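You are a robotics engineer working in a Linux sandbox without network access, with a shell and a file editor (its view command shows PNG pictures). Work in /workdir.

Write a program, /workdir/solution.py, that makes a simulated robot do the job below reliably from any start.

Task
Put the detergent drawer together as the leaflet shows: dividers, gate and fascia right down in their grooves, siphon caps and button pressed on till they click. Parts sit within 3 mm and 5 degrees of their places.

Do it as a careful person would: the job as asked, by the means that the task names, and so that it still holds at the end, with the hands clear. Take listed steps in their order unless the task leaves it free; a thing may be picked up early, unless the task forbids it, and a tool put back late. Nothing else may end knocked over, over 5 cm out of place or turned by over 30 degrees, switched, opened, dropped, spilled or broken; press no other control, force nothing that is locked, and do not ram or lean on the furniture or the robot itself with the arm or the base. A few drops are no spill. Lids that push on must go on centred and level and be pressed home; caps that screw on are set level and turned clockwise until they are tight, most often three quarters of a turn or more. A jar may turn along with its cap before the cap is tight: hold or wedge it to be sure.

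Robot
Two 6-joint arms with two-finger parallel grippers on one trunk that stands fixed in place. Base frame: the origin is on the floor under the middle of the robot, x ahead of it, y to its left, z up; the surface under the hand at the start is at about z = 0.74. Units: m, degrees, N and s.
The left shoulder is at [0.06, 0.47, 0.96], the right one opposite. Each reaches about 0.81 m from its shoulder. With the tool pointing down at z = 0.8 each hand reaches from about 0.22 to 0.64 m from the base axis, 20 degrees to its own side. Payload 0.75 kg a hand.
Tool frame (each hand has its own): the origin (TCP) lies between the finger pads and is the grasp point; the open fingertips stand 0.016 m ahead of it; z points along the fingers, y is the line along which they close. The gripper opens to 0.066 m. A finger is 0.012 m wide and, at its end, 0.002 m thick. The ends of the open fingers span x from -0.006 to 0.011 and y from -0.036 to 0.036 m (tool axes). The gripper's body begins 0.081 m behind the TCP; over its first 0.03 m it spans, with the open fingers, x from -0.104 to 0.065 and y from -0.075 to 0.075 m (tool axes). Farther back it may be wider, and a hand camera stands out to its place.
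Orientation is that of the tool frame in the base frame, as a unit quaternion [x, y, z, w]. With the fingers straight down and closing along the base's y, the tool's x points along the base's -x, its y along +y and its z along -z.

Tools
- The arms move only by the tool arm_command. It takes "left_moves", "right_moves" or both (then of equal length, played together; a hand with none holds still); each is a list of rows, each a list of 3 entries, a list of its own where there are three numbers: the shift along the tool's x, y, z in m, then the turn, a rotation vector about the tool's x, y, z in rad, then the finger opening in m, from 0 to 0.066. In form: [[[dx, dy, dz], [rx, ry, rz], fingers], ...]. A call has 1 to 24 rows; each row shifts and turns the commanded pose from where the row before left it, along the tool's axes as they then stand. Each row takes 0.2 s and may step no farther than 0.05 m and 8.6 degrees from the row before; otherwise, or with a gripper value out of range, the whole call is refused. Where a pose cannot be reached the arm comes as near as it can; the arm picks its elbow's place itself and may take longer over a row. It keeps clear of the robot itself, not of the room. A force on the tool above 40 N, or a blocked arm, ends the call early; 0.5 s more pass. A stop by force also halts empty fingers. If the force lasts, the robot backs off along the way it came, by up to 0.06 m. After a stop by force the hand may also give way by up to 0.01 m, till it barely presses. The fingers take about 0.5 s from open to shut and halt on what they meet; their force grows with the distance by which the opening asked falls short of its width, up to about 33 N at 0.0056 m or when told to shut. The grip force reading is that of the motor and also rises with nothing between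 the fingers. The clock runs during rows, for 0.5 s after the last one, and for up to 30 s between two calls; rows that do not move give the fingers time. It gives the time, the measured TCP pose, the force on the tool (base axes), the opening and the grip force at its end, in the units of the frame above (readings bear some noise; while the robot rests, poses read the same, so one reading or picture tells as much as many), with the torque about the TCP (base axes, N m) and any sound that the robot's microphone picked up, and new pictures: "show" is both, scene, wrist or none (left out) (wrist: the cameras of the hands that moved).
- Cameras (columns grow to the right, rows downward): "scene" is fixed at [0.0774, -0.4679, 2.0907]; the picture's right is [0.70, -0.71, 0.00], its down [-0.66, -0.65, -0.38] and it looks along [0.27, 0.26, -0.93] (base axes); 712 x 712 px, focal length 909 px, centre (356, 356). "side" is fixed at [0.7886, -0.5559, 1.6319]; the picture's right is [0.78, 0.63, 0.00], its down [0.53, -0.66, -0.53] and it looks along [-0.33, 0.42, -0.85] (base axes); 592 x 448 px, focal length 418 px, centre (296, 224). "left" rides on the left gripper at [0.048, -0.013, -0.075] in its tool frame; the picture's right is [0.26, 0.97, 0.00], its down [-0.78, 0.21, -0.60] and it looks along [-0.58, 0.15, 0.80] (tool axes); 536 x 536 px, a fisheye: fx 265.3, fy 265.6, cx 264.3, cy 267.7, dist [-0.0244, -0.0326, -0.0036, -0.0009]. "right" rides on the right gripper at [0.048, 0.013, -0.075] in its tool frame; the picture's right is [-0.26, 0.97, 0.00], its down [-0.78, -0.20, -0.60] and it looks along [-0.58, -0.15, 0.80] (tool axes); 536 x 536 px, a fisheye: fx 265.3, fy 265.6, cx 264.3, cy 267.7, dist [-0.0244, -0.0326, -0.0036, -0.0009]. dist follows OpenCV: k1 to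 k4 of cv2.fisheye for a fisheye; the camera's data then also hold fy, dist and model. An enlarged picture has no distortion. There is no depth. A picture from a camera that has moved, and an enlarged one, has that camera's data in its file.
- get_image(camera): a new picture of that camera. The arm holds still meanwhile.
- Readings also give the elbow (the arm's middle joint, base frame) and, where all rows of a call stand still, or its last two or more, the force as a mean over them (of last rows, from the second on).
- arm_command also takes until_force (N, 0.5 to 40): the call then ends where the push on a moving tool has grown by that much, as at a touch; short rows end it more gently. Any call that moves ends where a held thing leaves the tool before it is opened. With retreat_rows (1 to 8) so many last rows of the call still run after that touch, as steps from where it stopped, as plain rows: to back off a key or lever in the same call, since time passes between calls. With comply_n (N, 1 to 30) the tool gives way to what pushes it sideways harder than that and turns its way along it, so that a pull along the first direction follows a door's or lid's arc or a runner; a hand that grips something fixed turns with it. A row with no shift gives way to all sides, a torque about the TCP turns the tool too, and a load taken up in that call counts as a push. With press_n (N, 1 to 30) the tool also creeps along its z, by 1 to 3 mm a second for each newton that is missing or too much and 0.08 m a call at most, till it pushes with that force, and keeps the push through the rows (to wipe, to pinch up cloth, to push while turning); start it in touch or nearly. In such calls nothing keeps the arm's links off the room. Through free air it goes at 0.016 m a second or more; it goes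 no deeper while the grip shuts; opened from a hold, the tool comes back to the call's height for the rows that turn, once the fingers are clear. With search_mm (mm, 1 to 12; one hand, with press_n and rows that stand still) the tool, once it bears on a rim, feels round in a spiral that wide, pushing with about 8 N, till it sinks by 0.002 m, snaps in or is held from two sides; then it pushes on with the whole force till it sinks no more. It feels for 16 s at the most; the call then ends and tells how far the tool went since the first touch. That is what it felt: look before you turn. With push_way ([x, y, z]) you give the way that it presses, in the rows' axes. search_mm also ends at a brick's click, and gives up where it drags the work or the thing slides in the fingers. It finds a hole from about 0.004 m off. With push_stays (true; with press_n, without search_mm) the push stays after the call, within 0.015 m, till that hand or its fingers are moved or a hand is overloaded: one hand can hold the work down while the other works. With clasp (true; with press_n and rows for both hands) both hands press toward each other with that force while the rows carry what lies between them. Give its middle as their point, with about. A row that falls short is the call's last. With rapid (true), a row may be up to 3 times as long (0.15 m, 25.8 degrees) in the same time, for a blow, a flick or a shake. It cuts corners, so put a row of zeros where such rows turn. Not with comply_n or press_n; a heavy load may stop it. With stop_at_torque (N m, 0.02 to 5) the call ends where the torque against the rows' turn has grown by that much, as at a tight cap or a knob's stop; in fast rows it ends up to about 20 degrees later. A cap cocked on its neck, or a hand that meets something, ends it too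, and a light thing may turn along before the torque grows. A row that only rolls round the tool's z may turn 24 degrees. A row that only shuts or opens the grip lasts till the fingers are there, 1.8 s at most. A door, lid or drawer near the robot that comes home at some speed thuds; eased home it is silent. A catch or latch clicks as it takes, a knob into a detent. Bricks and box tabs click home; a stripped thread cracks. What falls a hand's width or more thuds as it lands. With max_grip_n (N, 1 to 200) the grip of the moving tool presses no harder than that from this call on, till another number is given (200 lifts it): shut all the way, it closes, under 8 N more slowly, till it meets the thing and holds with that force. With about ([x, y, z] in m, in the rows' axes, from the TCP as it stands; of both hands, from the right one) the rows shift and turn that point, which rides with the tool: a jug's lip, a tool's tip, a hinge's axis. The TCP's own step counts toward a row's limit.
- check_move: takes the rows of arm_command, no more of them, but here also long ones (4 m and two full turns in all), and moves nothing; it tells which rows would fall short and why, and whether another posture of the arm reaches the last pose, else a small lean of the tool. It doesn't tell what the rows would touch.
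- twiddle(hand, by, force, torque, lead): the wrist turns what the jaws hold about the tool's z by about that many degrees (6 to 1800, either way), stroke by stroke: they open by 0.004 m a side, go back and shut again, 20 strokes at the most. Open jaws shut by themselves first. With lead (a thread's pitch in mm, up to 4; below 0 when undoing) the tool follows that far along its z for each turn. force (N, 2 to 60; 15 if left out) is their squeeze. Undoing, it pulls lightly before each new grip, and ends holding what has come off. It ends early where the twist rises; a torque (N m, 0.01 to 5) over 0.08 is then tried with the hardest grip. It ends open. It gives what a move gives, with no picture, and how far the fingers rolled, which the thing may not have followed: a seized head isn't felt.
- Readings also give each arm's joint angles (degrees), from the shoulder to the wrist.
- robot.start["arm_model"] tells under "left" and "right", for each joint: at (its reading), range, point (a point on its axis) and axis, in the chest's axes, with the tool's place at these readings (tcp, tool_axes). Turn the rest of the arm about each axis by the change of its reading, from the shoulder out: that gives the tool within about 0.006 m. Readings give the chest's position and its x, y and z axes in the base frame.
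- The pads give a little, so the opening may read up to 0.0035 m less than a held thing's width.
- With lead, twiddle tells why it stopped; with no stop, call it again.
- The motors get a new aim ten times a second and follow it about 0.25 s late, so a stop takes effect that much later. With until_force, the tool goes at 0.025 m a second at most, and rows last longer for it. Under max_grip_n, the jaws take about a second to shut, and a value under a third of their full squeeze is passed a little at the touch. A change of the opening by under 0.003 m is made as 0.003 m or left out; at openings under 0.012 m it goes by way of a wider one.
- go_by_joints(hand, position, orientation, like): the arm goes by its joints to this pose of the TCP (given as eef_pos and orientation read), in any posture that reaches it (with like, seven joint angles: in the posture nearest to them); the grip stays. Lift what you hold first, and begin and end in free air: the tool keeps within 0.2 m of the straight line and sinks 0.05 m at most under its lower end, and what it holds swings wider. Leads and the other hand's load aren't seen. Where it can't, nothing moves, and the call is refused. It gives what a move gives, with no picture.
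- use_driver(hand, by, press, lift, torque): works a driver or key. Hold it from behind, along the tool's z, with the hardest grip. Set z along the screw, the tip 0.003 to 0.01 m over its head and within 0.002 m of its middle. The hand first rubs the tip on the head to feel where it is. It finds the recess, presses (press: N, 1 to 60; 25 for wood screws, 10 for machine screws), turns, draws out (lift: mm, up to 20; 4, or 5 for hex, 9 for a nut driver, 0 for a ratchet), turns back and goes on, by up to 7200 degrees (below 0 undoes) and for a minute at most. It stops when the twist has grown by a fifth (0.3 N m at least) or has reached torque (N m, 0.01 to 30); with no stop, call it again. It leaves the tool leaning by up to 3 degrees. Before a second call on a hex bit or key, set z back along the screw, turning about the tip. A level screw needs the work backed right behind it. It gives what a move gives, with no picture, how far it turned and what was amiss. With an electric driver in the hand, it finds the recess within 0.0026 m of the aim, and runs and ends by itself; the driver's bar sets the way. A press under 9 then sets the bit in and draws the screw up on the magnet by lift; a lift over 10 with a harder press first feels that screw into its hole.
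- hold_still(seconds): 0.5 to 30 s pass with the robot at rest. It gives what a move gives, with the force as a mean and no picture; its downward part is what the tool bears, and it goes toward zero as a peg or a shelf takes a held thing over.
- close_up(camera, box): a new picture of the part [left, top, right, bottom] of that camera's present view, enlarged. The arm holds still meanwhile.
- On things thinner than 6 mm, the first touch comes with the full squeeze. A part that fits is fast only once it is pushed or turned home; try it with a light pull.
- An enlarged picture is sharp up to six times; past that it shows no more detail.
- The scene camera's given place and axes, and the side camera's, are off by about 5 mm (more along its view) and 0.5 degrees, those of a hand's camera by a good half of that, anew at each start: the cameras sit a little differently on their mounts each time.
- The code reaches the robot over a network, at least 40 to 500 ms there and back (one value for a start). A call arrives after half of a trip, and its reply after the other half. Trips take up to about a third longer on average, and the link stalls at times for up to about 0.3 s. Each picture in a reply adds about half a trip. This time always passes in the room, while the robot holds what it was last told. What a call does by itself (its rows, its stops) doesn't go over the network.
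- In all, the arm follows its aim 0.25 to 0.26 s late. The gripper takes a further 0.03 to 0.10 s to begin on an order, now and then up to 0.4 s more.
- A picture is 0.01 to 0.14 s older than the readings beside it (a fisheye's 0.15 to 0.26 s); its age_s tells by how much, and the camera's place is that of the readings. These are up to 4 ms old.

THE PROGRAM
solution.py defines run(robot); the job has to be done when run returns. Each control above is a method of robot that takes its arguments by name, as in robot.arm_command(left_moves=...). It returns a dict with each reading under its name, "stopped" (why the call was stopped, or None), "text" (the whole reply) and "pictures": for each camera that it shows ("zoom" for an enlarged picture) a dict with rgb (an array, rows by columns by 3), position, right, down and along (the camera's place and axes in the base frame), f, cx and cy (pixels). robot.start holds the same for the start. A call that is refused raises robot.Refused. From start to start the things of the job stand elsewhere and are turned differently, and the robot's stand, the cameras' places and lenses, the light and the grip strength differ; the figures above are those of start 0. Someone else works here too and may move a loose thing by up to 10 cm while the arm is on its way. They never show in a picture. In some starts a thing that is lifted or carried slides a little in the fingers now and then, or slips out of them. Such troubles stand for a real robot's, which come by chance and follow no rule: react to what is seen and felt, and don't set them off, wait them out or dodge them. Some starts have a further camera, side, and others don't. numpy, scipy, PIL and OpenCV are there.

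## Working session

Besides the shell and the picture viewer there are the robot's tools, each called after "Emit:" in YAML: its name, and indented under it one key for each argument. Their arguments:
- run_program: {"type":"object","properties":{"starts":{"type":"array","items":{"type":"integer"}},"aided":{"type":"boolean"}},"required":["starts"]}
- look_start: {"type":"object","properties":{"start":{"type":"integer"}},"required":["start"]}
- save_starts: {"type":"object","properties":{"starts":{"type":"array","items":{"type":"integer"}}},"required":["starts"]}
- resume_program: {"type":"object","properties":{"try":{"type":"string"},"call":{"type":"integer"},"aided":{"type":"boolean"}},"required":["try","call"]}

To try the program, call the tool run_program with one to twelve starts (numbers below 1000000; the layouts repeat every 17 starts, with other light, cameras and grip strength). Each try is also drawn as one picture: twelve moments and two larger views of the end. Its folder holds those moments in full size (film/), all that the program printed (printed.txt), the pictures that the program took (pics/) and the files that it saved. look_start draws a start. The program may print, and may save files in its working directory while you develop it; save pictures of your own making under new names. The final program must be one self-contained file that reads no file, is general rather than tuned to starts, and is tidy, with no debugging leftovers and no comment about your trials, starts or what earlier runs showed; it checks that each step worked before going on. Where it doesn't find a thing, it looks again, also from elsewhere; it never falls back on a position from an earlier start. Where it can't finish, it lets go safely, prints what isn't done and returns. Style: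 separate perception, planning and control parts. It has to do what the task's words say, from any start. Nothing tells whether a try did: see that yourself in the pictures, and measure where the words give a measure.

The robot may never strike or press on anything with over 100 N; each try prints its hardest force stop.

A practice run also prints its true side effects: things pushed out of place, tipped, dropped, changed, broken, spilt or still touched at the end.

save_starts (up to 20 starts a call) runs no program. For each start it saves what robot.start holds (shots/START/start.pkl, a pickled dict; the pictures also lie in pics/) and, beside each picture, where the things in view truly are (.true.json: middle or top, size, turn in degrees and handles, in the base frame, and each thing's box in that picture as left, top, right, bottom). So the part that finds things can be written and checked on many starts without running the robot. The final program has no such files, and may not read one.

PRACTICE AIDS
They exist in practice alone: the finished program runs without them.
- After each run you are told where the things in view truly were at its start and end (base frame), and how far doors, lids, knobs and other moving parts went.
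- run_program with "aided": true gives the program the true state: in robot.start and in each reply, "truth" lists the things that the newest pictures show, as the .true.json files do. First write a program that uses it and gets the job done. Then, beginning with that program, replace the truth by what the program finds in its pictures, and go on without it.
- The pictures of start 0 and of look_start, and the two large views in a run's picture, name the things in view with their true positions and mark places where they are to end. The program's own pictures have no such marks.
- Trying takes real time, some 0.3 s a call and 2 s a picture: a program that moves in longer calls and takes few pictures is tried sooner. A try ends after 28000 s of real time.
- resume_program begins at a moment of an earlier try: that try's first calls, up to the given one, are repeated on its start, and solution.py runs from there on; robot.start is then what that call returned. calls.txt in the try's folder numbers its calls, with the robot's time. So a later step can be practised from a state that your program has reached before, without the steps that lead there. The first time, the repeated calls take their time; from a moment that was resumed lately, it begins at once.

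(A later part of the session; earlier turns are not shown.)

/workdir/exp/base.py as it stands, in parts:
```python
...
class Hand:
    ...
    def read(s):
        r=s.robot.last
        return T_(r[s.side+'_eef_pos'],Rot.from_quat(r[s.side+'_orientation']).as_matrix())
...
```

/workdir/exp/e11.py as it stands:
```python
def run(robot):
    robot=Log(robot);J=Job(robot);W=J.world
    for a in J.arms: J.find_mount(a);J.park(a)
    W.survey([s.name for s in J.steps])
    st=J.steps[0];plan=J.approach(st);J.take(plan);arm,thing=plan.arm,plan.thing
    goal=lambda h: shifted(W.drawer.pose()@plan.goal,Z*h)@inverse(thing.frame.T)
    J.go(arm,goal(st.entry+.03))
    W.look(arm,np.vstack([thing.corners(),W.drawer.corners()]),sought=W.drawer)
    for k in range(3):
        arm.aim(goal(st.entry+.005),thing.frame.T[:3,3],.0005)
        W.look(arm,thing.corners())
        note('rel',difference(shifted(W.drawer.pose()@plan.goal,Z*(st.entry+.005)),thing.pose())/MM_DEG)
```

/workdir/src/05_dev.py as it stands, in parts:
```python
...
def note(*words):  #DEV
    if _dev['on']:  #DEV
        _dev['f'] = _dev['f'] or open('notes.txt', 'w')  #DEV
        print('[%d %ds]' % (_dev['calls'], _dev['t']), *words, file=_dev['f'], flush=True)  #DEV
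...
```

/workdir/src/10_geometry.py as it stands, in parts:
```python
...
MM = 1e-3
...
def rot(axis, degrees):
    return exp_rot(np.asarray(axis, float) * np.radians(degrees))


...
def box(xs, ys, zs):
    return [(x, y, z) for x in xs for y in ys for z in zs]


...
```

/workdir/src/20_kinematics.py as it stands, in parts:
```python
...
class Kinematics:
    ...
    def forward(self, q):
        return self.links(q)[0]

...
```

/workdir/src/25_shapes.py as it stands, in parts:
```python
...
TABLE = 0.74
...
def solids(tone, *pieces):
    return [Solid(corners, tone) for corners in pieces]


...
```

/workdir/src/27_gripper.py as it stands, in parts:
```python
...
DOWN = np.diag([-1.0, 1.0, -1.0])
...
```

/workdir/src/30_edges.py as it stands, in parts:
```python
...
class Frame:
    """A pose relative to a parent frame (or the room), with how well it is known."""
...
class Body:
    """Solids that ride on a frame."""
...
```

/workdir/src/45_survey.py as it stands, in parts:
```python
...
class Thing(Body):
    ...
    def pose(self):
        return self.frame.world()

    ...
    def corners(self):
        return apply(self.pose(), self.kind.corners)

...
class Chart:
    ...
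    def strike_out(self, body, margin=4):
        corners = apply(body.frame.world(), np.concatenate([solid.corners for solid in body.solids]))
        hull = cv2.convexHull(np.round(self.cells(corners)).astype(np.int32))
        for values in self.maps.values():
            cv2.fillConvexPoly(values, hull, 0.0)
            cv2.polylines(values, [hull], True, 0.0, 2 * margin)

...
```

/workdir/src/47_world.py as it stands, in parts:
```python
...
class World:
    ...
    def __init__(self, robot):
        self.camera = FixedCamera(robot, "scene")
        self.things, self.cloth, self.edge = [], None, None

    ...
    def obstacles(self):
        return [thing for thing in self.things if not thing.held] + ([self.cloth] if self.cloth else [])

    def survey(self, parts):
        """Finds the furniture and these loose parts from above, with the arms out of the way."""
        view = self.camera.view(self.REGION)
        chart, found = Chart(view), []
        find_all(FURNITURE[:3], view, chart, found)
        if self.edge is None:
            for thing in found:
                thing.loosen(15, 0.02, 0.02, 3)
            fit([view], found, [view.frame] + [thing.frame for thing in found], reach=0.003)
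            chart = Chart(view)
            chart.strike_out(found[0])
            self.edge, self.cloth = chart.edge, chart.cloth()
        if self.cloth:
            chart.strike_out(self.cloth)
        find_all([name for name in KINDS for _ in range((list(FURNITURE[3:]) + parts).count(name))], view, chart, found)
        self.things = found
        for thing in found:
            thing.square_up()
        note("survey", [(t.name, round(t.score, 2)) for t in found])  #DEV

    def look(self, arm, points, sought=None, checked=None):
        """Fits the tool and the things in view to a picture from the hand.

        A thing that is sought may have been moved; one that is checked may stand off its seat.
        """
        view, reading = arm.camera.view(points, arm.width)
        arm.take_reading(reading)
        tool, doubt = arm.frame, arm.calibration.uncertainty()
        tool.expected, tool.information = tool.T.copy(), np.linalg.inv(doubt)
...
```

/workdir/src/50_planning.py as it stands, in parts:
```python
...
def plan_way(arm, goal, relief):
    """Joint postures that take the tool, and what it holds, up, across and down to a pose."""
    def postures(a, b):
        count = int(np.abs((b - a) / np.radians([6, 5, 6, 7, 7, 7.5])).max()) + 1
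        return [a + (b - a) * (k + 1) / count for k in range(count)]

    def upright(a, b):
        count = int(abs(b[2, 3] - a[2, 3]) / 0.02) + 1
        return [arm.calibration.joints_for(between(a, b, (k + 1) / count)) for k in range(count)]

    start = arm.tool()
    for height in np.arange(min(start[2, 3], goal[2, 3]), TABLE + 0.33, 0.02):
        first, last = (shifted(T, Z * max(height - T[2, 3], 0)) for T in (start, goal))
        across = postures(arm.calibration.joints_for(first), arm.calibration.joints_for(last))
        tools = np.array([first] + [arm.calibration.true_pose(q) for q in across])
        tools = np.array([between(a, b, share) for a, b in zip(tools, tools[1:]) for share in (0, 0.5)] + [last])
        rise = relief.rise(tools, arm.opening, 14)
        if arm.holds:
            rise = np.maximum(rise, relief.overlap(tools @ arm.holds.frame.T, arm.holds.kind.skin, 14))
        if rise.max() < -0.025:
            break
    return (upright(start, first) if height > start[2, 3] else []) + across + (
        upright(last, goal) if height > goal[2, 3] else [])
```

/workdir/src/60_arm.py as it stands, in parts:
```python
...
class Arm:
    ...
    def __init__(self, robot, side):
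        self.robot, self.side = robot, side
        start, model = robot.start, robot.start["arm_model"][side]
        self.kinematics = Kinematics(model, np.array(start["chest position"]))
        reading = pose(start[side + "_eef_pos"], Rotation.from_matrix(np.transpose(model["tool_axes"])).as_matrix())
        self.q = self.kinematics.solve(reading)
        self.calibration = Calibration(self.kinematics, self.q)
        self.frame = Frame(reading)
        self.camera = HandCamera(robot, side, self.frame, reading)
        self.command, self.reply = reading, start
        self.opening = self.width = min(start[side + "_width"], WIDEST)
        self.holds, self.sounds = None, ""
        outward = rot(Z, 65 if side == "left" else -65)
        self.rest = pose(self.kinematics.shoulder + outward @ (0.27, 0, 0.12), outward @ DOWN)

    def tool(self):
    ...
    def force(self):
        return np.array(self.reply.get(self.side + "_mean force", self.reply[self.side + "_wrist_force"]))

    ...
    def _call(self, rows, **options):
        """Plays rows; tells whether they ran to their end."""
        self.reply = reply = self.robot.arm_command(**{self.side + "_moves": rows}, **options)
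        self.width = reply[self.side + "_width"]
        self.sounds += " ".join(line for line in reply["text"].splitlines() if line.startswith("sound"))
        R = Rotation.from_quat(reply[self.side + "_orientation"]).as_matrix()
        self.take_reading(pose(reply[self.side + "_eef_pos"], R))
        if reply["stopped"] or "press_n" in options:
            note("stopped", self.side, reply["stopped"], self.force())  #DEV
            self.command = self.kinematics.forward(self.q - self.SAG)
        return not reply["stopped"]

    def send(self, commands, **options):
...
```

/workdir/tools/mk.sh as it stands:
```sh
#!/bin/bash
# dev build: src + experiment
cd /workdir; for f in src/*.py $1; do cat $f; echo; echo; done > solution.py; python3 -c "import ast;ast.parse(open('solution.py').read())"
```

```bash
cd /workdir && python3 - <<'E'
p='src/47_world.py';s=open(p).read()
s=s.replace("self.things, self.cloth, self.edge = [], None, None","self.things, self.fixtures, self.edge = [], [], None")
s=s.replace("+ ([self.cloth] if self.cloth else [])","+ self.fixtures")
s=s.replace('''        if self.edge is None:
''','''        first = self.edge is None
        if first:
''')
s=s.replace('''            self.edge, self.cloth = chart.edge, chart.cloth()
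        if self.cloth:
            chart.strike_out(self.cloth)
''','''            self.edge = chart.edge
        cloth = chart.cloth()
        if cloth:
            chart.strike_out(cloth)
''')
s=s.replace('''        self.things = found
''','''        self.things = found
        if first:
            self.fixtures = [self._side_wall()] + [cloth] * bool(cloth)
''')
s=s.replace('''    def look(self''','''    def _side_wall(self):
        """The table ends at a wall on the right: the hands stay near the things on that side."""
        y = min(thing.corners()[:, 1].min() for thing in self.things) / MM - 140
        return Body(solids("other", box((-100, 1000), (y - 200, y), (0, 2000))), Frame(np.eye(4)))

    def look(self''')
open(p,'w').write(s)
p='src/60_arm.py';s=open(p).read()
s=s.replace('''        outward = rot(Z, 65 if side == "left" else -65)
        self.rest = pose(self.kinematics.shoulder + outward @ (0.27, 0, 0.12), outward @ DOWN)
''','''        inward = rot(Z, -92 if side == "left" else 92)
        self.rest = pose(self.kinematics.shoulder + inward @ (0.25, 0, 0.11), inward @ DOWN)
''')
s=s.replace('''        if reply["stopped"] or "press_n" in options:
            note("stopped", self.side, reply["stopped"], self.force())  #DEV
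            self.command = self.kinematics.forward(self.q - self.SAG)
''','''        if reply["stopped"] or "press_n" in options:
            note("stopped", self.side, reply["stopped"], self.force(), reply["text"].split("chest axes")[1].split("\\n", 1)[1:])  #DEV
            self.command = self.kinematics.forward(self.q)
''')
open(p,'w').write(s)
p='src/50_planning.py';s=open(p).read()
s=s.replace('''    for height in np.arange(min(start[2, 3], goal[2, 3]), TABLE + 0.33, 0.02):
''','''    lowest = min(start[2, 3], goal[2, 3])
    for height in np.arange(lowest, max(TABLE + 0.3, lowest + 0.01), 0.02):
''')
open(p,'w').write(s)
E
tools/mk.sh exp/e11.py
```

```text
(no output)
```

Emit:
run_program:
  starts: [8]

```text
start 8: the program ran to its end; ended at 111 s after 51 calls; force stops 0; side effects: dd wall is still touched; dd wall does not stay where it was left; picture: runs/015_start8/film.png
truly, at the start (base frame, m): detergent drawer middle [0.449, -0.004, 0.764], turned -99.0 degrees; long divider middle [0.477, -0.29, 0.771], turned -88.0 degrees; short divider middle [0.42, 0.249, 0.771], turned -89.0 degrees; short divider middle [0.421, 0.184, 0.771], turned -89.0 degrees; liquid gate middle [0.31, 0.215, 0.776], turned -89.0 degrees; softener cover middle [0.393, -0.221, 0.759], turned 90.0 degrees; drawer fascia middle [0.369, 0.316, 0.784], turned -89.0 degrees; siphon cap middle [0.295, -0.18, 0.757], turned -47.0 degrees; siphon cap middle [0.296, -0.282, 0.757], turned 143.0 degrees; release button middle [0.404, -0.403, 0.757], turned -68.0 degrees; divider board middle [0.37, 0.254, 0.75], turned -89.0 degrees; drawer leaflet middle [0.679, 0.007, 0.873], turned -92.0 degrees; yellow t-shirt middle [0.625, 0.514, 0.775], its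 own corners (two of the hem, then the upper outer ends) [[0.63, 0.594, 0.742], [0.648, 0.518, 0.741], [0.527, 0.497, 0.741], [0.698, 0.574, 0.743]], the middle of its top edge [0.572, 0.422, 0.742], 17% lying open; siphon board middle [0.392, -0.293, 0.751], turned -88.0 degrees
truly, at the end (base frame, m): detergent drawer middle [0.449, -0.004, 0.764], turned -99.0 degrees; long divider middle [0.45, -0.003, 0.813], turned -99.0 degrees; short divider middle [0.42, 0.249, 0.771], turned -89.0 degrees; short divider middle [0.421, 0.184, 0.771], turned -89.0 degrees; liquid gate middle [0.31, 0.215, 0.776], turned -89.0 degrees; softener cover middle [0.393, -0.221, 0.759], turned 90.0 degrees; drawer fascia middle [0.369, 0.316, 0.784], turned -89.0 degrees; siphon cap middle [0.297, -0.179, 0.757], turned 28.0 degrees; siphon cap middle [0.297, -0.281, 0.757], turned 60.0 degrees; release button middle [0.404, -0.403, 0.757], turned -69.0 degrees; drawer leaflet middle [0.679, 0.007, 0.873], turned -92.0 degrees; siphon board middle [0.392, -0.293, 0.751], turned -88.0 degrees; divider board middle [0.37, 0.254, 0.75], turned -89.0 degrees
```

```bash
cd /workdir && cat $(ls -d runs/* | tail -1)/notes.txt
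```

```text
[4 3s] mount left 0.96 [-0.17 -0.84  4.57  0.18 -0.12 -0.01]
[9 13s] mount right 0.96 [ 0.83  2.5   1.12  0.07 -0.07  0.1 ]
[17 19s] find drawer 0.61
[17 19s] find siphon board 0.52
[17 19s] find divider board 0.6
[17 19s] find leaflet 0.67
[17 19s] find cover 0.52
[17 19s] find gate 0.44
[17 19s] find cap 0.78
[17 19s] find cap 0.7
[17 19s] find button 0.47
[17 19s] find fascia 0.59
[17 19s] find long divider 0.64
[17 19s] find short divider 0.64
[17 19s] find short divider 0.57
[17 19s] survey [('drawer', np.float64(0.61)), ('divider board', np.float64(0.6)), ('siphon board', np.float64(0.52)), ('leaflet', np.float64(0.67)), ('cover', np.float64(0.52)), ('gate', np.float64(0.44)), ('cap', np.float64(0.78)), ('cap', np.float64(0.7)), ('button', np.float64(0.47)), ('long divider', np.float64(0.64)), ('fascia', np.float64(0.59)), ('short divider', np.float64(0.64)), ('short divider', np.float64(0.57))]
[21 44s] look 1 [ 3.69 -0.12 -0.65  0.1   0.62  0.76] drawe:0.63 sipho:0.82 cover:0.29 cap:0.49 cap:0.61 butto:0.48 long :0.83
[21 44s] plan long divider right -1.57 lean 22.0 [19.27  0.   40.4 ] rise 0.0
[25 51s] look 2 [-0.63 -0.53  0.07 -0.5  -0.18 -0.12] sipho:0.84 cover:0.67 long :0.81
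[27 55s] look 3 [-0.11 -0.07 -0.04 -0.27 -0.02 -0.06] sipho:0.83 cover:0.66 long :0.83
[27 55s] take miss [ 0.49 -1.98  0.36  0.34  0.11  0.21]
[29 57s] look 4 [ 0.36  0.09 -0.24  0.01  0.03  0.04] sipho:0.83 cover:0.65 long :0.84
[29 57s] take miss [-1.27 -0.68  1.13  0.37 -0.49  0.12]
[30 59s] gripped 0.0018 33.3
[32 62s] look 5 [0.13 0.28 0.68 0.69 0.28 0.1 ] drawe:0.48 sipho:0.82 cover:0.52 cap:0.60 cap:0.66 long :0.77
[32 62s] in hand [-0.11 -0.17  0.43 -0.28  0.05 -0.1 ] 0.0018
[34 67s] look 6 [ 2.22 -1.99 -0.29  0.27  0.34  0.17] drawe:0.76 divid:0.79 gate:0.25 long :0.74 short:0.72
[35 71s]   aim [-2.93 -2.24  1.7 ] [-0.24  0.42  0.21]
[36 74s]   aim [ 0.28 -0.05 -0.51] [-0.25  0.44  0.14]
[37 74s] look 7 [ 0.13 -0.57  0.07  0.02  0.07  0.2 ] drawe:0.79 divid:0.64 long :0.68 short:0.58
[37 74s] rel [-0.83  0.15  0.28  0.41  0.46 -0.18]
[38 78s]   aim [-4.74  0.75  2.78] [-0.32  0.26  0.31]
[39 81s]   aim [-0.18 -1.15 -0.07] [-0.17  0.12  0.13]
[40 83s]   aim [ 1.62 -1.05 -0.97] [-0.17  0.12  0.13]
[41 86s]   aim [-0.19  0.04 -0.72] [-0.33  0.13  0.12]
[42 86s] look 8 [ 0.29 -0.08 -0.06 -0.   -0.01 -0.  ] drawe:0.80 divid:0.66 long :0.70 short:0.58
[42 86s] rel [-0.31  0.71  0.57  0.34  0.39 -0.26]
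[43 90s]   aim [-3.09 -1.26  2.12] [-0.19  0.09  0.16]
[44 93s]   aim [-1.36  0.68 -0.71] [-0.26  0.17  0.17]
[45 96s]   aim [ 0.46 -0.68 -1.35] [-0.35  0.24  0.27]
[46 99s]   aim [ 1.61 -0.26  3.02] [-0.19  0.09  0.16]
[47 101s]   aim [-1.1   0.45 -1.08] [-0.17  0.07  0.23]
[48 104s]   aim [ 0.34 -0.42 -2.01] [-0.26  0.17  0.17]
[49 107s]   aim [-0.67 -1.13 -0.06] [-0.42  0.18  0.17]
[50 110s]   aim [-0.69 -0.42  1.23] [-0.41  0.34  0.2 ]
[51 110s] look 9 [ 0.25 -0.04 -0.21 -0.02 -0.05 -0.01] drawe:0.79 divid:0.67 long :0.69 short:0.56
[51 110s] rel [-0.79  1.1  -1.56  0.39  0.38 -0.25]
```

```bash
cd /workdir && wc -l src/*.py exp/e11.py tools/*.py && cat tools/mk.sh
```

```text
   10 src/00_head.py
   30 src/05_dev.py
  135 src/10_geometry.py
   66 src/20_kinematics.py
  143 src/25_shapes.py
   85 src/27_gripper.py
  369 src/30_edges.py
   57 src/35_calibration.py
  107 src/40_cameras.py
  291 src/45_survey.py
  112 src/47_world.py
  162 src/50_planning.py
  133 src/60_arm.py
   66 src/70_job.py
   12 exp/e11.py
   29 tools/dev.py
   15 tools/devlog.py
   12 tools/mont.py
   22 tools/pano.py
   52 tools/pfit.py
 1908 total
#!/bin/bash
# dev build: src + experiment
cd /workdir; for f in src/*.py $1; do cat $f; echo; echo; done > solution.py; python3 -c "import ast;ast.parse(open('solution.py').read())"
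```

```bash
cd /workdir && cat src/00_head.py src/05_dev.py src/10_geometry.py src/20_kinematics.py src/25_shapes.py
```

```text
"""Puts the detergent drawer together as its leaflet shows."""

import itertools

import cv2
import numpy as np
from numpy.linalg import norm
from scipy import ndimage, stats
from scipy.spatial import ConvexHull
from scipy.spatial.transform import Rotation
import pickle as _pickle, time as _time  #DEV
np.set_printoptions(precision=2, suppress=True, linewidth=200)  #DEV
_dev = dict(n=0, calls=0, f=None, on=False, t=0)  #DEV
def note(*words):  #DEV
    if _dev['on']:  #DEV
        _dev['f'] = _dev['f'] or open('notes.txt', 'w')  #DEV
        print('[%d %ds]' % (_dev['calls'], _dev['t']), *words, file=_dev['f'], flush=True)  #DEV
def show(view, outcome, arm, seen):  #DEV
    if not _dev['on']: return  #DEV
    _dev['n'] += 1; k = 1.5 if view.size[0] < 800 else 1  #DEV
    im = cv2.resize(np.clip(view.rgb[:, :, ::-1], 0, 255).astype(np.uint8), None, fx=k, fy=k, interpolation=cv2.INTER_CUBIC)  #DEV
    for g in outcome.groups:  #DEV
        for p, q in zip(view.project(apply(g.body.frame.world(), g.points)), g.support(1.2 * g.pitch)):  #DEV
            cv2.circle(im, tuple(int(v) for v in ((p + 0.5) * k - 0.5) * 16), 18, (0, 200, 0) if q > 0.4 else (0, 0, 255), -1, cv2.LINE_AA, 4)  #DEV
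    cv2.putText(im, '%d c%d' % (_dev['n'], _dev['calls']), (5, 25), 0, 0.9, (255, 0, 255), 2)  #DEV
    cv2.imwrite('look%03d.jpg' % _dev['n'], im)  #DEV
    _pickle.dump(dict(call=_dev['calls'], things=[(t.name, t.pose(), t.held, t.seated) for t in seen], camera=view.frame.world(), tool=arm and arm.tool(), width=arm and arm.width, f=view.f, centre=view.centre), open('look%03d.pkl' % _dev['n'], 'wb'))  #DEV
    note('look', _dev['n'], arm and difference(arm.frame.expected, arm.frame.T) / MM_DEG, ' '.join('%s:%.2f' % (t.name[:5], t.score) for t in seen if outcome.amount(t) > 8))  #DEV
class Log:  #DEV
    def __init__(s, robot):  #DEV
        s.r = robot; s.start = robot.start; s.Refused = robot.Refused; s.f = open('log.pkl', 'wb'); _dev['on'] = True  #DEV
        s.dump('start', {}, robot.start)  #DEV
    def dump(s, name, kw, r):  #DEV
        d = dict(r); d['pictures'] = {k: {a: b for a, b in v.items() if a != 'rgb'} for k, v in r.get('pictures', {}).items()}  #DEV
        _pickle.dump((name, kw, d, _time.time()), s.f); s.f.flush(); _dev['t'] = r.get('time', _dev['t'])  #DEV
    def __getattr__(s, name):  #DEV
        def f(**kw):  #DEV
            r = getattr(s.r, name)(**kw); _dev['calls'] += 1; s.dump(name, kw, r)  #DEV
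            return r  #DEV
        return f  #DEV
# ======================================================================================
# Geometry
# ======================================================================================

MM = 1e-3
MM_DEG = np.repeat([MM, np.radians(1)], 3)
X, Y, Z = np.eye(3)


def pose(position=(0, 0, 0), rotation=np.eye(3)):
    T = np.eye(4)
    T[:3, :3], T[:3, 3] = rotation, position
    return T


def inverse(T):
    return pose(-T[:3, :3].T @ T[:3, 3], T[:3, :3].T)


def exp_rot(vector):
    return cv2.Rodrigues(np.asarray(vector, float))[0]


def log_rot(R):
    return Rotation.from_matrix(R).as_rotvec()


def rot(axis, degrees):
    return exp_rot(np.asarray(axis, float) * np.radians(degrees))


def apply(T, points):
    return np.asarray(points, float) @ T[:3, :3].T + T[:3, 3]


def shifted(T, shift):
    return pose(T[:3, 3] + shift, T[:3, :3])


def turned(T, R, about):
    """T turned by R about a point, both given in the frame that T is given in."""
    return pose(about + R @ (T[:3, 3] - about), R @ T[:3, :3])


def nudged(T, step):
    """T moved by a shift and a rotation vector along its own axes."""
    return T @ pose(step[:3], exp_rot(step[3:]))


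def difference(A, B):
    """The step that nudges A onto B."""
    D = inverse(A) @ B
    return np.r_[D[:3, 3], log_rot(D[:3, :3])]


def gap(A, B):
    """Distance (m) and angle (degrees) between two poses."""
    step = difference(A, B)
    return norm(step[:3]), np.degrees(norm(step[3:]))


def between(A, B, share):
    return nudged(A, share * difference(A, B))


def unit(v):
    return v / (norm(v, axis=-1, keepdims=True) + 1e-12)


def ramp(value, low, high):
    return np.clip((value - low) / (high - low), 0, 1)


def wrap(degrees):
    return (degrees + 180.0) % 360.0 - 180.0


def heading(v):
    return np.degrees(np.arctan2(v[1], v[0]))


def flat_pose(x, y, z, yaw):
    return pose((x, y, z), rot(Z, yaw))


class Solid:
    """A convex piece of a shape, given by its corners in millimetres."""

    def __init__(self, corners, tone):
        self.corners = np.asarray(corners, float) * MM
        self.tone = tone
        hull = ConvexHull(self.corners / MM)
        planes, face_of = [], []
        for equation in hull.equations:
            same = [i for i, p in enumerate(planes) if np.abs(p - equation).max() < 1e-5]
            face_of.append(same[0] if same else len(planes))
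            if not same:
                planes.append(equation)
        self.normals = np.array(planes)[:, :3]
        self.offsets = -np.array(planes)[:, 3] * MM
        edges = {}
        for a, (simplex, neighbours) in enumerate(zip(hull.simplices, hull.neighbors)):
            for k, b in enumerate(neighbours):
                if face_of[a] < face_of[b]:
                    edges[tuple(sorted(np.delete(simplex, k)))] = (face_of[a], face_of[b])
        self.edges = np.array(list(edges))
        self.edge_faces = np.array(list(edges.values()))
        self.centre = (self.corners.min(0) + self.corners.max(0)) / 2
        self.radius = norm(self.corners - self.centre, axis=1).max()

    def cast(self, origin, rays):
        """Distance along each ray to this solid (inf for a miss) and the face that is hit."""
        slopes = rays @ self.normals.T
        room = self.offsets - self.normals @ origin
        slopes[np.abs(slopes) < 1e-12] = 1e-12
        t = room / slopes
        entering = np.where(slopes < 0, t, -np.inf)
        face = entering.argmax(1)
        near = entering[np.arange(len(rays)), face]
        far = np.where(slopes > 0, t, np.inf).min(1)
        return np.where((near < far) & (near > 0), near, np.inf), face

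    def distance(self, points):
        """A lower bound of the distance from each point, negative inside."""
        return (points @ self.normals.T - self.offsets).max(1)


def box(xs, ys, zs):
    return [(x, y, z) for x in xs for y in ys for z in zs]


def lathe(profile, x=0.0, y=0.0, sides=24):
    """Corners of a body of revolution about z from (radius, z) pairs."""
    angles = np.linspace(0, 2 * np.pi, sides, endpoint=False)
    return [(x + r * np.cos(a), y + r * np.sin(a), z) for r, z in profile for a in angles]
# ======================================================================================
# The arm's joints
# ======================================================================================

class Kinematics:
    """One arm: turn, shoulder, elbow, forearm roll, wrist and tool roll, in radians."""

    def __init__(self, model, chest):
        points = np.array(model["point"]) + chest
        self.shoulder = points[1]
        upper = points[3] - points[1]
        self.upper, self.fore = norm(upper), norm(points[5] - points[3])
        self.hand = norm(np.array(model["tcp"]) + chest - points[5])
        outward = np.cross(model["axis"][1], Z)
        self.bend = np.arctan2(upper @ outward, upper[2]) - np.radians(model["at"][1])
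        self.limits = np.radians(np.delete(model["range"], 2, axis=0))
        sense = np.sign(model["axis"][0][2])
        self.sense = np.array([sense, 1, 1, sense, 1, sense])

    def from_reading(self, angles):
        return np.radians(np.delete(angles, 2)) * self.sense

    def links(self, q):
        """The tool's pose, and a point and the direction of each joint's axis."""
        base = exp_rot(Z * q[0])
        elbow = self.shoulder + self.upper * (base @ exp_rot(Y * (q[1] + self.bend)))[:, 2]
        forearm = base @ exp_rot(Y * (q[1] + q[2]))
        wrist = elbow + self.fore * forearm[:, 2]
        rolled = forearm @ exp_rot(Z * q[3])
        R = rolled @ exp_rot(Y * q[4]) @ exp_rot(Z * q[5])
        points = np.array([self.shoulder, self.shoulder, elbow, wrist, wrist, wrist])
        axes = np.array([Z, base[:, 1], base[:, 1], forearm[:, 2], rolled[:, 1], R[:, 2]])
        return pose(wrist + self.hand * R[:, 2], R), points, axes

    def forward(self, q):
        return self.links(q)[0]

    def jacobian(self, q):
        """Nudge of the tool for a turn of each joint."""
        T, points, axes = self.links(q)
        return np.c_[np.cross(axes, T[:3, 3] - points) @ T[:3, :3], axes @ T[:3, :3]].T

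    def solve(self, T):
        """Joint angles for poses (..., 4, 4); out of reach the arm is stretched toward them."""
        R = T[..., :3, :3]
        wrist = T[..., :3, 3] - self.hand * R[..., 2] - self.shoulder
        turn = np.arctan2(wrist[..., 1], wrist[..., 0])
        reach = np.minimum(norm(wrist, axis=-1), self.upper + self.fore - 0.002)
        slant = np.arctan2(np.hypot(wrist[..., 0], wrist[..., 1]), wrist[..., 2])
        spare = (self.upper ** 2 - self.fore ** 2) / reach
        upper = slant - np.arccos(np.clip((reach + spare) / (2 * self.upper), -1, 1))
        fore = slant + np.arccos(np.clip((reach - spare) / (2 * self.fore), -1, 1))
        c, s, cf, sf = np.cos(turn), np.sin(turn), np.cos(fore), np.sin(fore)
        forearm = np.stack([np.stack([c * cf, s * cf, -sf], -1), np.stack([-s, c, 0 * c], -1),
                            np.stack([c * sf, s * sf, cf], -1)], -2)
        W = forearm @ R
        return np.stack([turn, upper - self.bend, fore - upper + self.bend,
                         np.arctan2(W[..., 1, 2], W[..., 0, 2]), np.arccos(np.clip(W[..., 2, 2], -1, 1)),
                         np.arctan2(W[..., 2, 1], -W[..., 2, 0])], -1)

    def slack(self, q):
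        """Degrees to the nearest joint limit, stretched elbow or straight wrist."""
        room = np.minimum(q - self.limits[:, 0], self.limits[:, 1] - q)
        elbow = (q[..., 2] - self.bend - np.radians(10)) / 2
        wrist = q[..., 4] - np.radians(14)
        return np.degrees(np.minimum(np.minimum(room.min(-1), elbow), wrist))
# ======================================================================================
# The things of the job (millimetres, origin under the middle of each)
# ======================================================================================

TABLE = 0.74
BOARD = 9 * MM


def solids(tone, *pieces):
    return [Solid(corners, tone) for corners in pieces]


def groove(place, foot, top):
    """Two ribs with a flared mouth; place maps (across, out from the wall, z) to the thing."""
    levels = [(foot, 1.75), (top - 3, 1.75), (top, 3.1)]
    return [[place(side * across, out, z) for z, inner in levels for across in (inner, 4.3) for out in (0, 4)]
            for side in (-1, 1)]


def drawer_shape():
    pieces = [box((-115, 115), (-58, 58), (0, 4))]
    for s in (-1, 1):
        pieces += [box((-115, 115), (55 * s, 58 * s), (4, 48)), box((112 * s, 115 * s), (-55, 55), (4, 48)),
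                   box((-115, -112), (58 * s, 63 * s), (0, 44)) + box((-114.2, -112.8), (58 * s, 61 * s), (48,)),
                   box((99 + 4.25 * s, 99 + 8 * s), (-38, -18), (4, 44)),
                   box((94.75, 103.25), (-28 + 6.3 * s, -28 + 10 * s), (4, 44))]
        pieces += groove(lambda across, out, z: (s * (112 - out), across, z), 4, 48)
    for x, s in GROOVES:
        pieces += groove(lambda across, out, z: (x + across, s * (55 - out), z), 4, 48)
    for x in POSTS:
        pieces += [lathe([(4, 6), (4, 32.8), (2.8, 34)], x, 28), lathe([(7, 4), (7, 6)], x, 28)]
    return solids("white", *pieces)


def long_divider_shape():
    pieces = [box((-111.5, 111.5), (-1.5, 1.5), (0, 44))]
    for x, s in GROOVES:
        pieces += groove(lambda across, out, z: (x + across, s * (1.5 + out), z), 0, 44)
    return solids("white", *pieces)


def fascia_shape():
    """The slab with its finger recess lies at x < 0, the channels for the drawer at x > 0."""
    arc = np.linspace(0, np.pi / 2, 5)

    def rounded(ends, xs):
        return [(x, s * (69 + 6 * np.cos(a)), 35 + t * (29 + 6 * np.sin(a)))
                for x in xs for s in ends for t in (-1, 1) for a in arc]

    front = (-12, -4)
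    pieces = [rounded((-1, 1), (-4, 0)), box(front, (-42, 42), (0, 14)), box(front, (-42, 42), (36, 70)),
              box((0, 2.8), (-50, 50), (48, 51))]
    for s in (-1, 1):
        pieces += [rounded((s,), front) + box(front, (42 * s,), (0, 70)),
                   box((0, 7), (63.3 * s, 67 * s), (0, 47)), box((3.5, 7), (58.4 * s, 63.3 * s), (0, 47))]
    return solids("white", *pieces)


def cover_shape():
    return (solids("blue", box((-75, 75), (-29, 29), (6, 9)), box((-20, 20), (-2.8, 2.8), (9, 21)))
            + solids("hole", *(lathe([(12, 8.5), (12, 9.05)], x) for x in (-55, 55))))


def button_shape():
    head = [(s * (6.1 + r * np.cos(a)), t * (9.1 + r * np.sin(a)), z) for s in (-1, 1) for t in (-1, 1)
            for a in (0, np.pi / 4, np.pi / 2) for r, z in ((0.6, 12), (1.9, 13.3), (1.9, 24.7), (0.6, 26))]
    return solids("orange", head, box((-4, 4), (-6, 6), (2, 12)) + box((-2.8, 2.8), (-4.8, 4.8), (0,)))


def divider_board_shape():
    rails = [box((x + 1.9 * s, x + 7.9 * s), (y - 20, y + 20), (9, 20)) for x, y in RAILS for s in (-1, 1)]
    rails += [box(xs, (-30, 30), (9, 20)) for xs in ((-60, -51), (-82, -73))]
    return solids("wood", box((-110, 110), (-120, 120), (0, 9))) + solids("peg", *rails)


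def siphon_board_shape():
    holders = [box((x - 20, x + 20), (85 + 1.9 * s, 85 + 7.9 * s), (9, 20)) for x in (-75, 75) for s in (-1, 1)]
    holders += [lathe([(3.8, 9), (3.8, 19)], x, -70, 12) for x in (-70, 0)] + [box((55, 85), (-85, -55), (9, 22))]
    return solids("wood", box((-125, 125), (-120, 120), (0, 9))) + solids("peg", *holders)


GROOVES = ((-36, 1), (38, 1), (-10, -1))
POSTS = (1, 75)
RAILS = ((5, 50), (70, 50), (38, -60))


class Kind:
    """A shape, the ways it can rest, and the turns about z that leave it the same."""

    def __init__(self, shape, rests=(), turns=1):
        self.solids, self.tone, self.turns = shape, shape[0].tone, turns
        self.corners = np.concatenate([solid.corners for solid in shape])
        self.corners = self.corners[ConvexHull(self.corners).vertices]
        self.centre = (self.corners.min(0) + self.corners.max(0)) / 2
        self.radius = norm(self.corners - self.centre, axis=1).max()
        mixtures = np.random.default_rng(0).dirichlet(np.full(len(self.corners), 1.5 / len(self.corners)), 500)
        self.skin = np.vstack([self.corners, mixtures @ self.corners])
        self.rests = [np.eye(3)] + [rot(axis, 90) for axis in rests]
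        self.twins = np.array([pose(rotation=rot(Z, 360 * k / turns)) for k in range(turns)])

    def resting(self, R, x, y, floor):
        """The pose, turned by R, with the middle over (x, y) and the lowest corner on the floor."""
        middle = R @ self.centre
        return pose((x - middle[0], y - middle[1], floor - (self.corners @ R[2]).min()), R)


KINDS = {
    "leaflet": Kind(solids("white", box((-210, 210), (-96, -95), (0,)) + box((-210, 210), (52, 53), (265,)))),
    "drawer": Kind(drawer_shape()),
    "divider board": Kind(divider_board_shape()),
    "siphon board": Kind(siphon_board_shape()),
    "cover": Kind(cover_shape(), (), 2),
    "gate": Kind(solids("blue", box((-26.5, 26.5), (-1.5, 1.5), (0, 40)), box((-11, 11), (-1.5, 1.5), (40, 54))),
                 (X,), 2),
    "cap": Kind(solids("green", lathe([(8, 0), (8, 38.5), (6.5, 40)]))
                + solids("hole", lathe([(4.5, -0.05), (4.5, 0.5)])), (Y,), 24),
    "button": Kind(button_shape(), (Y, X), 2),
    "fascia": Kind(fascia_shape(), (Y, -Y)),
    "long divider": Kind(long_divider_shape(), (X, -X)),
    "short divider": Kind(solids("grey", box((-26.5, 26.5), (-1.5, 1.5), (0, 44))), (X,), 2),
}
FURNITURE = ("drawer", "siphon board", "divider board", "leaflet")


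class Step:
    """One step of the leaflet: a part, its seat in the drawer, and how high above it it may be let go."""

    def __init__(self, name, seat, yaw, entry, release, clicks=False):
        self.name, self.seat, self.clicks = name, flat_pose(*np.array(seat) * MM, yaw), clicks
        self.entry, self.release = entry * MM, release * MM
        self.thing = None


def leaflet_steps():
    return [Step("long divider", (0, 0, 4), 0, entry=44, release=30),
            Step("short divider", (-36, 28.25, 4), 90, entry=44, release=30),
            Step("short divider", (38, 28.25, 4), 90, entry=44, release=30),
            Step("gate", (-10, -28.25, 4), 90, entry=44, release=30),
            Step("cap", (1, 28, 6), 0, entry=28, release=19, clicks=True),
            Step("cap", (75, 28, 6), 0, entry=28, release=19, clicks=True),
            Step("cover", (40, 29, 42), 0, entry=6, release=2),
            Step("button", (99, -28, 32), 0, entry=12, release=5, clicks=True),
            Step("fascia", (-115.25, 0, 0), 0, entry=48, release=30)]
```

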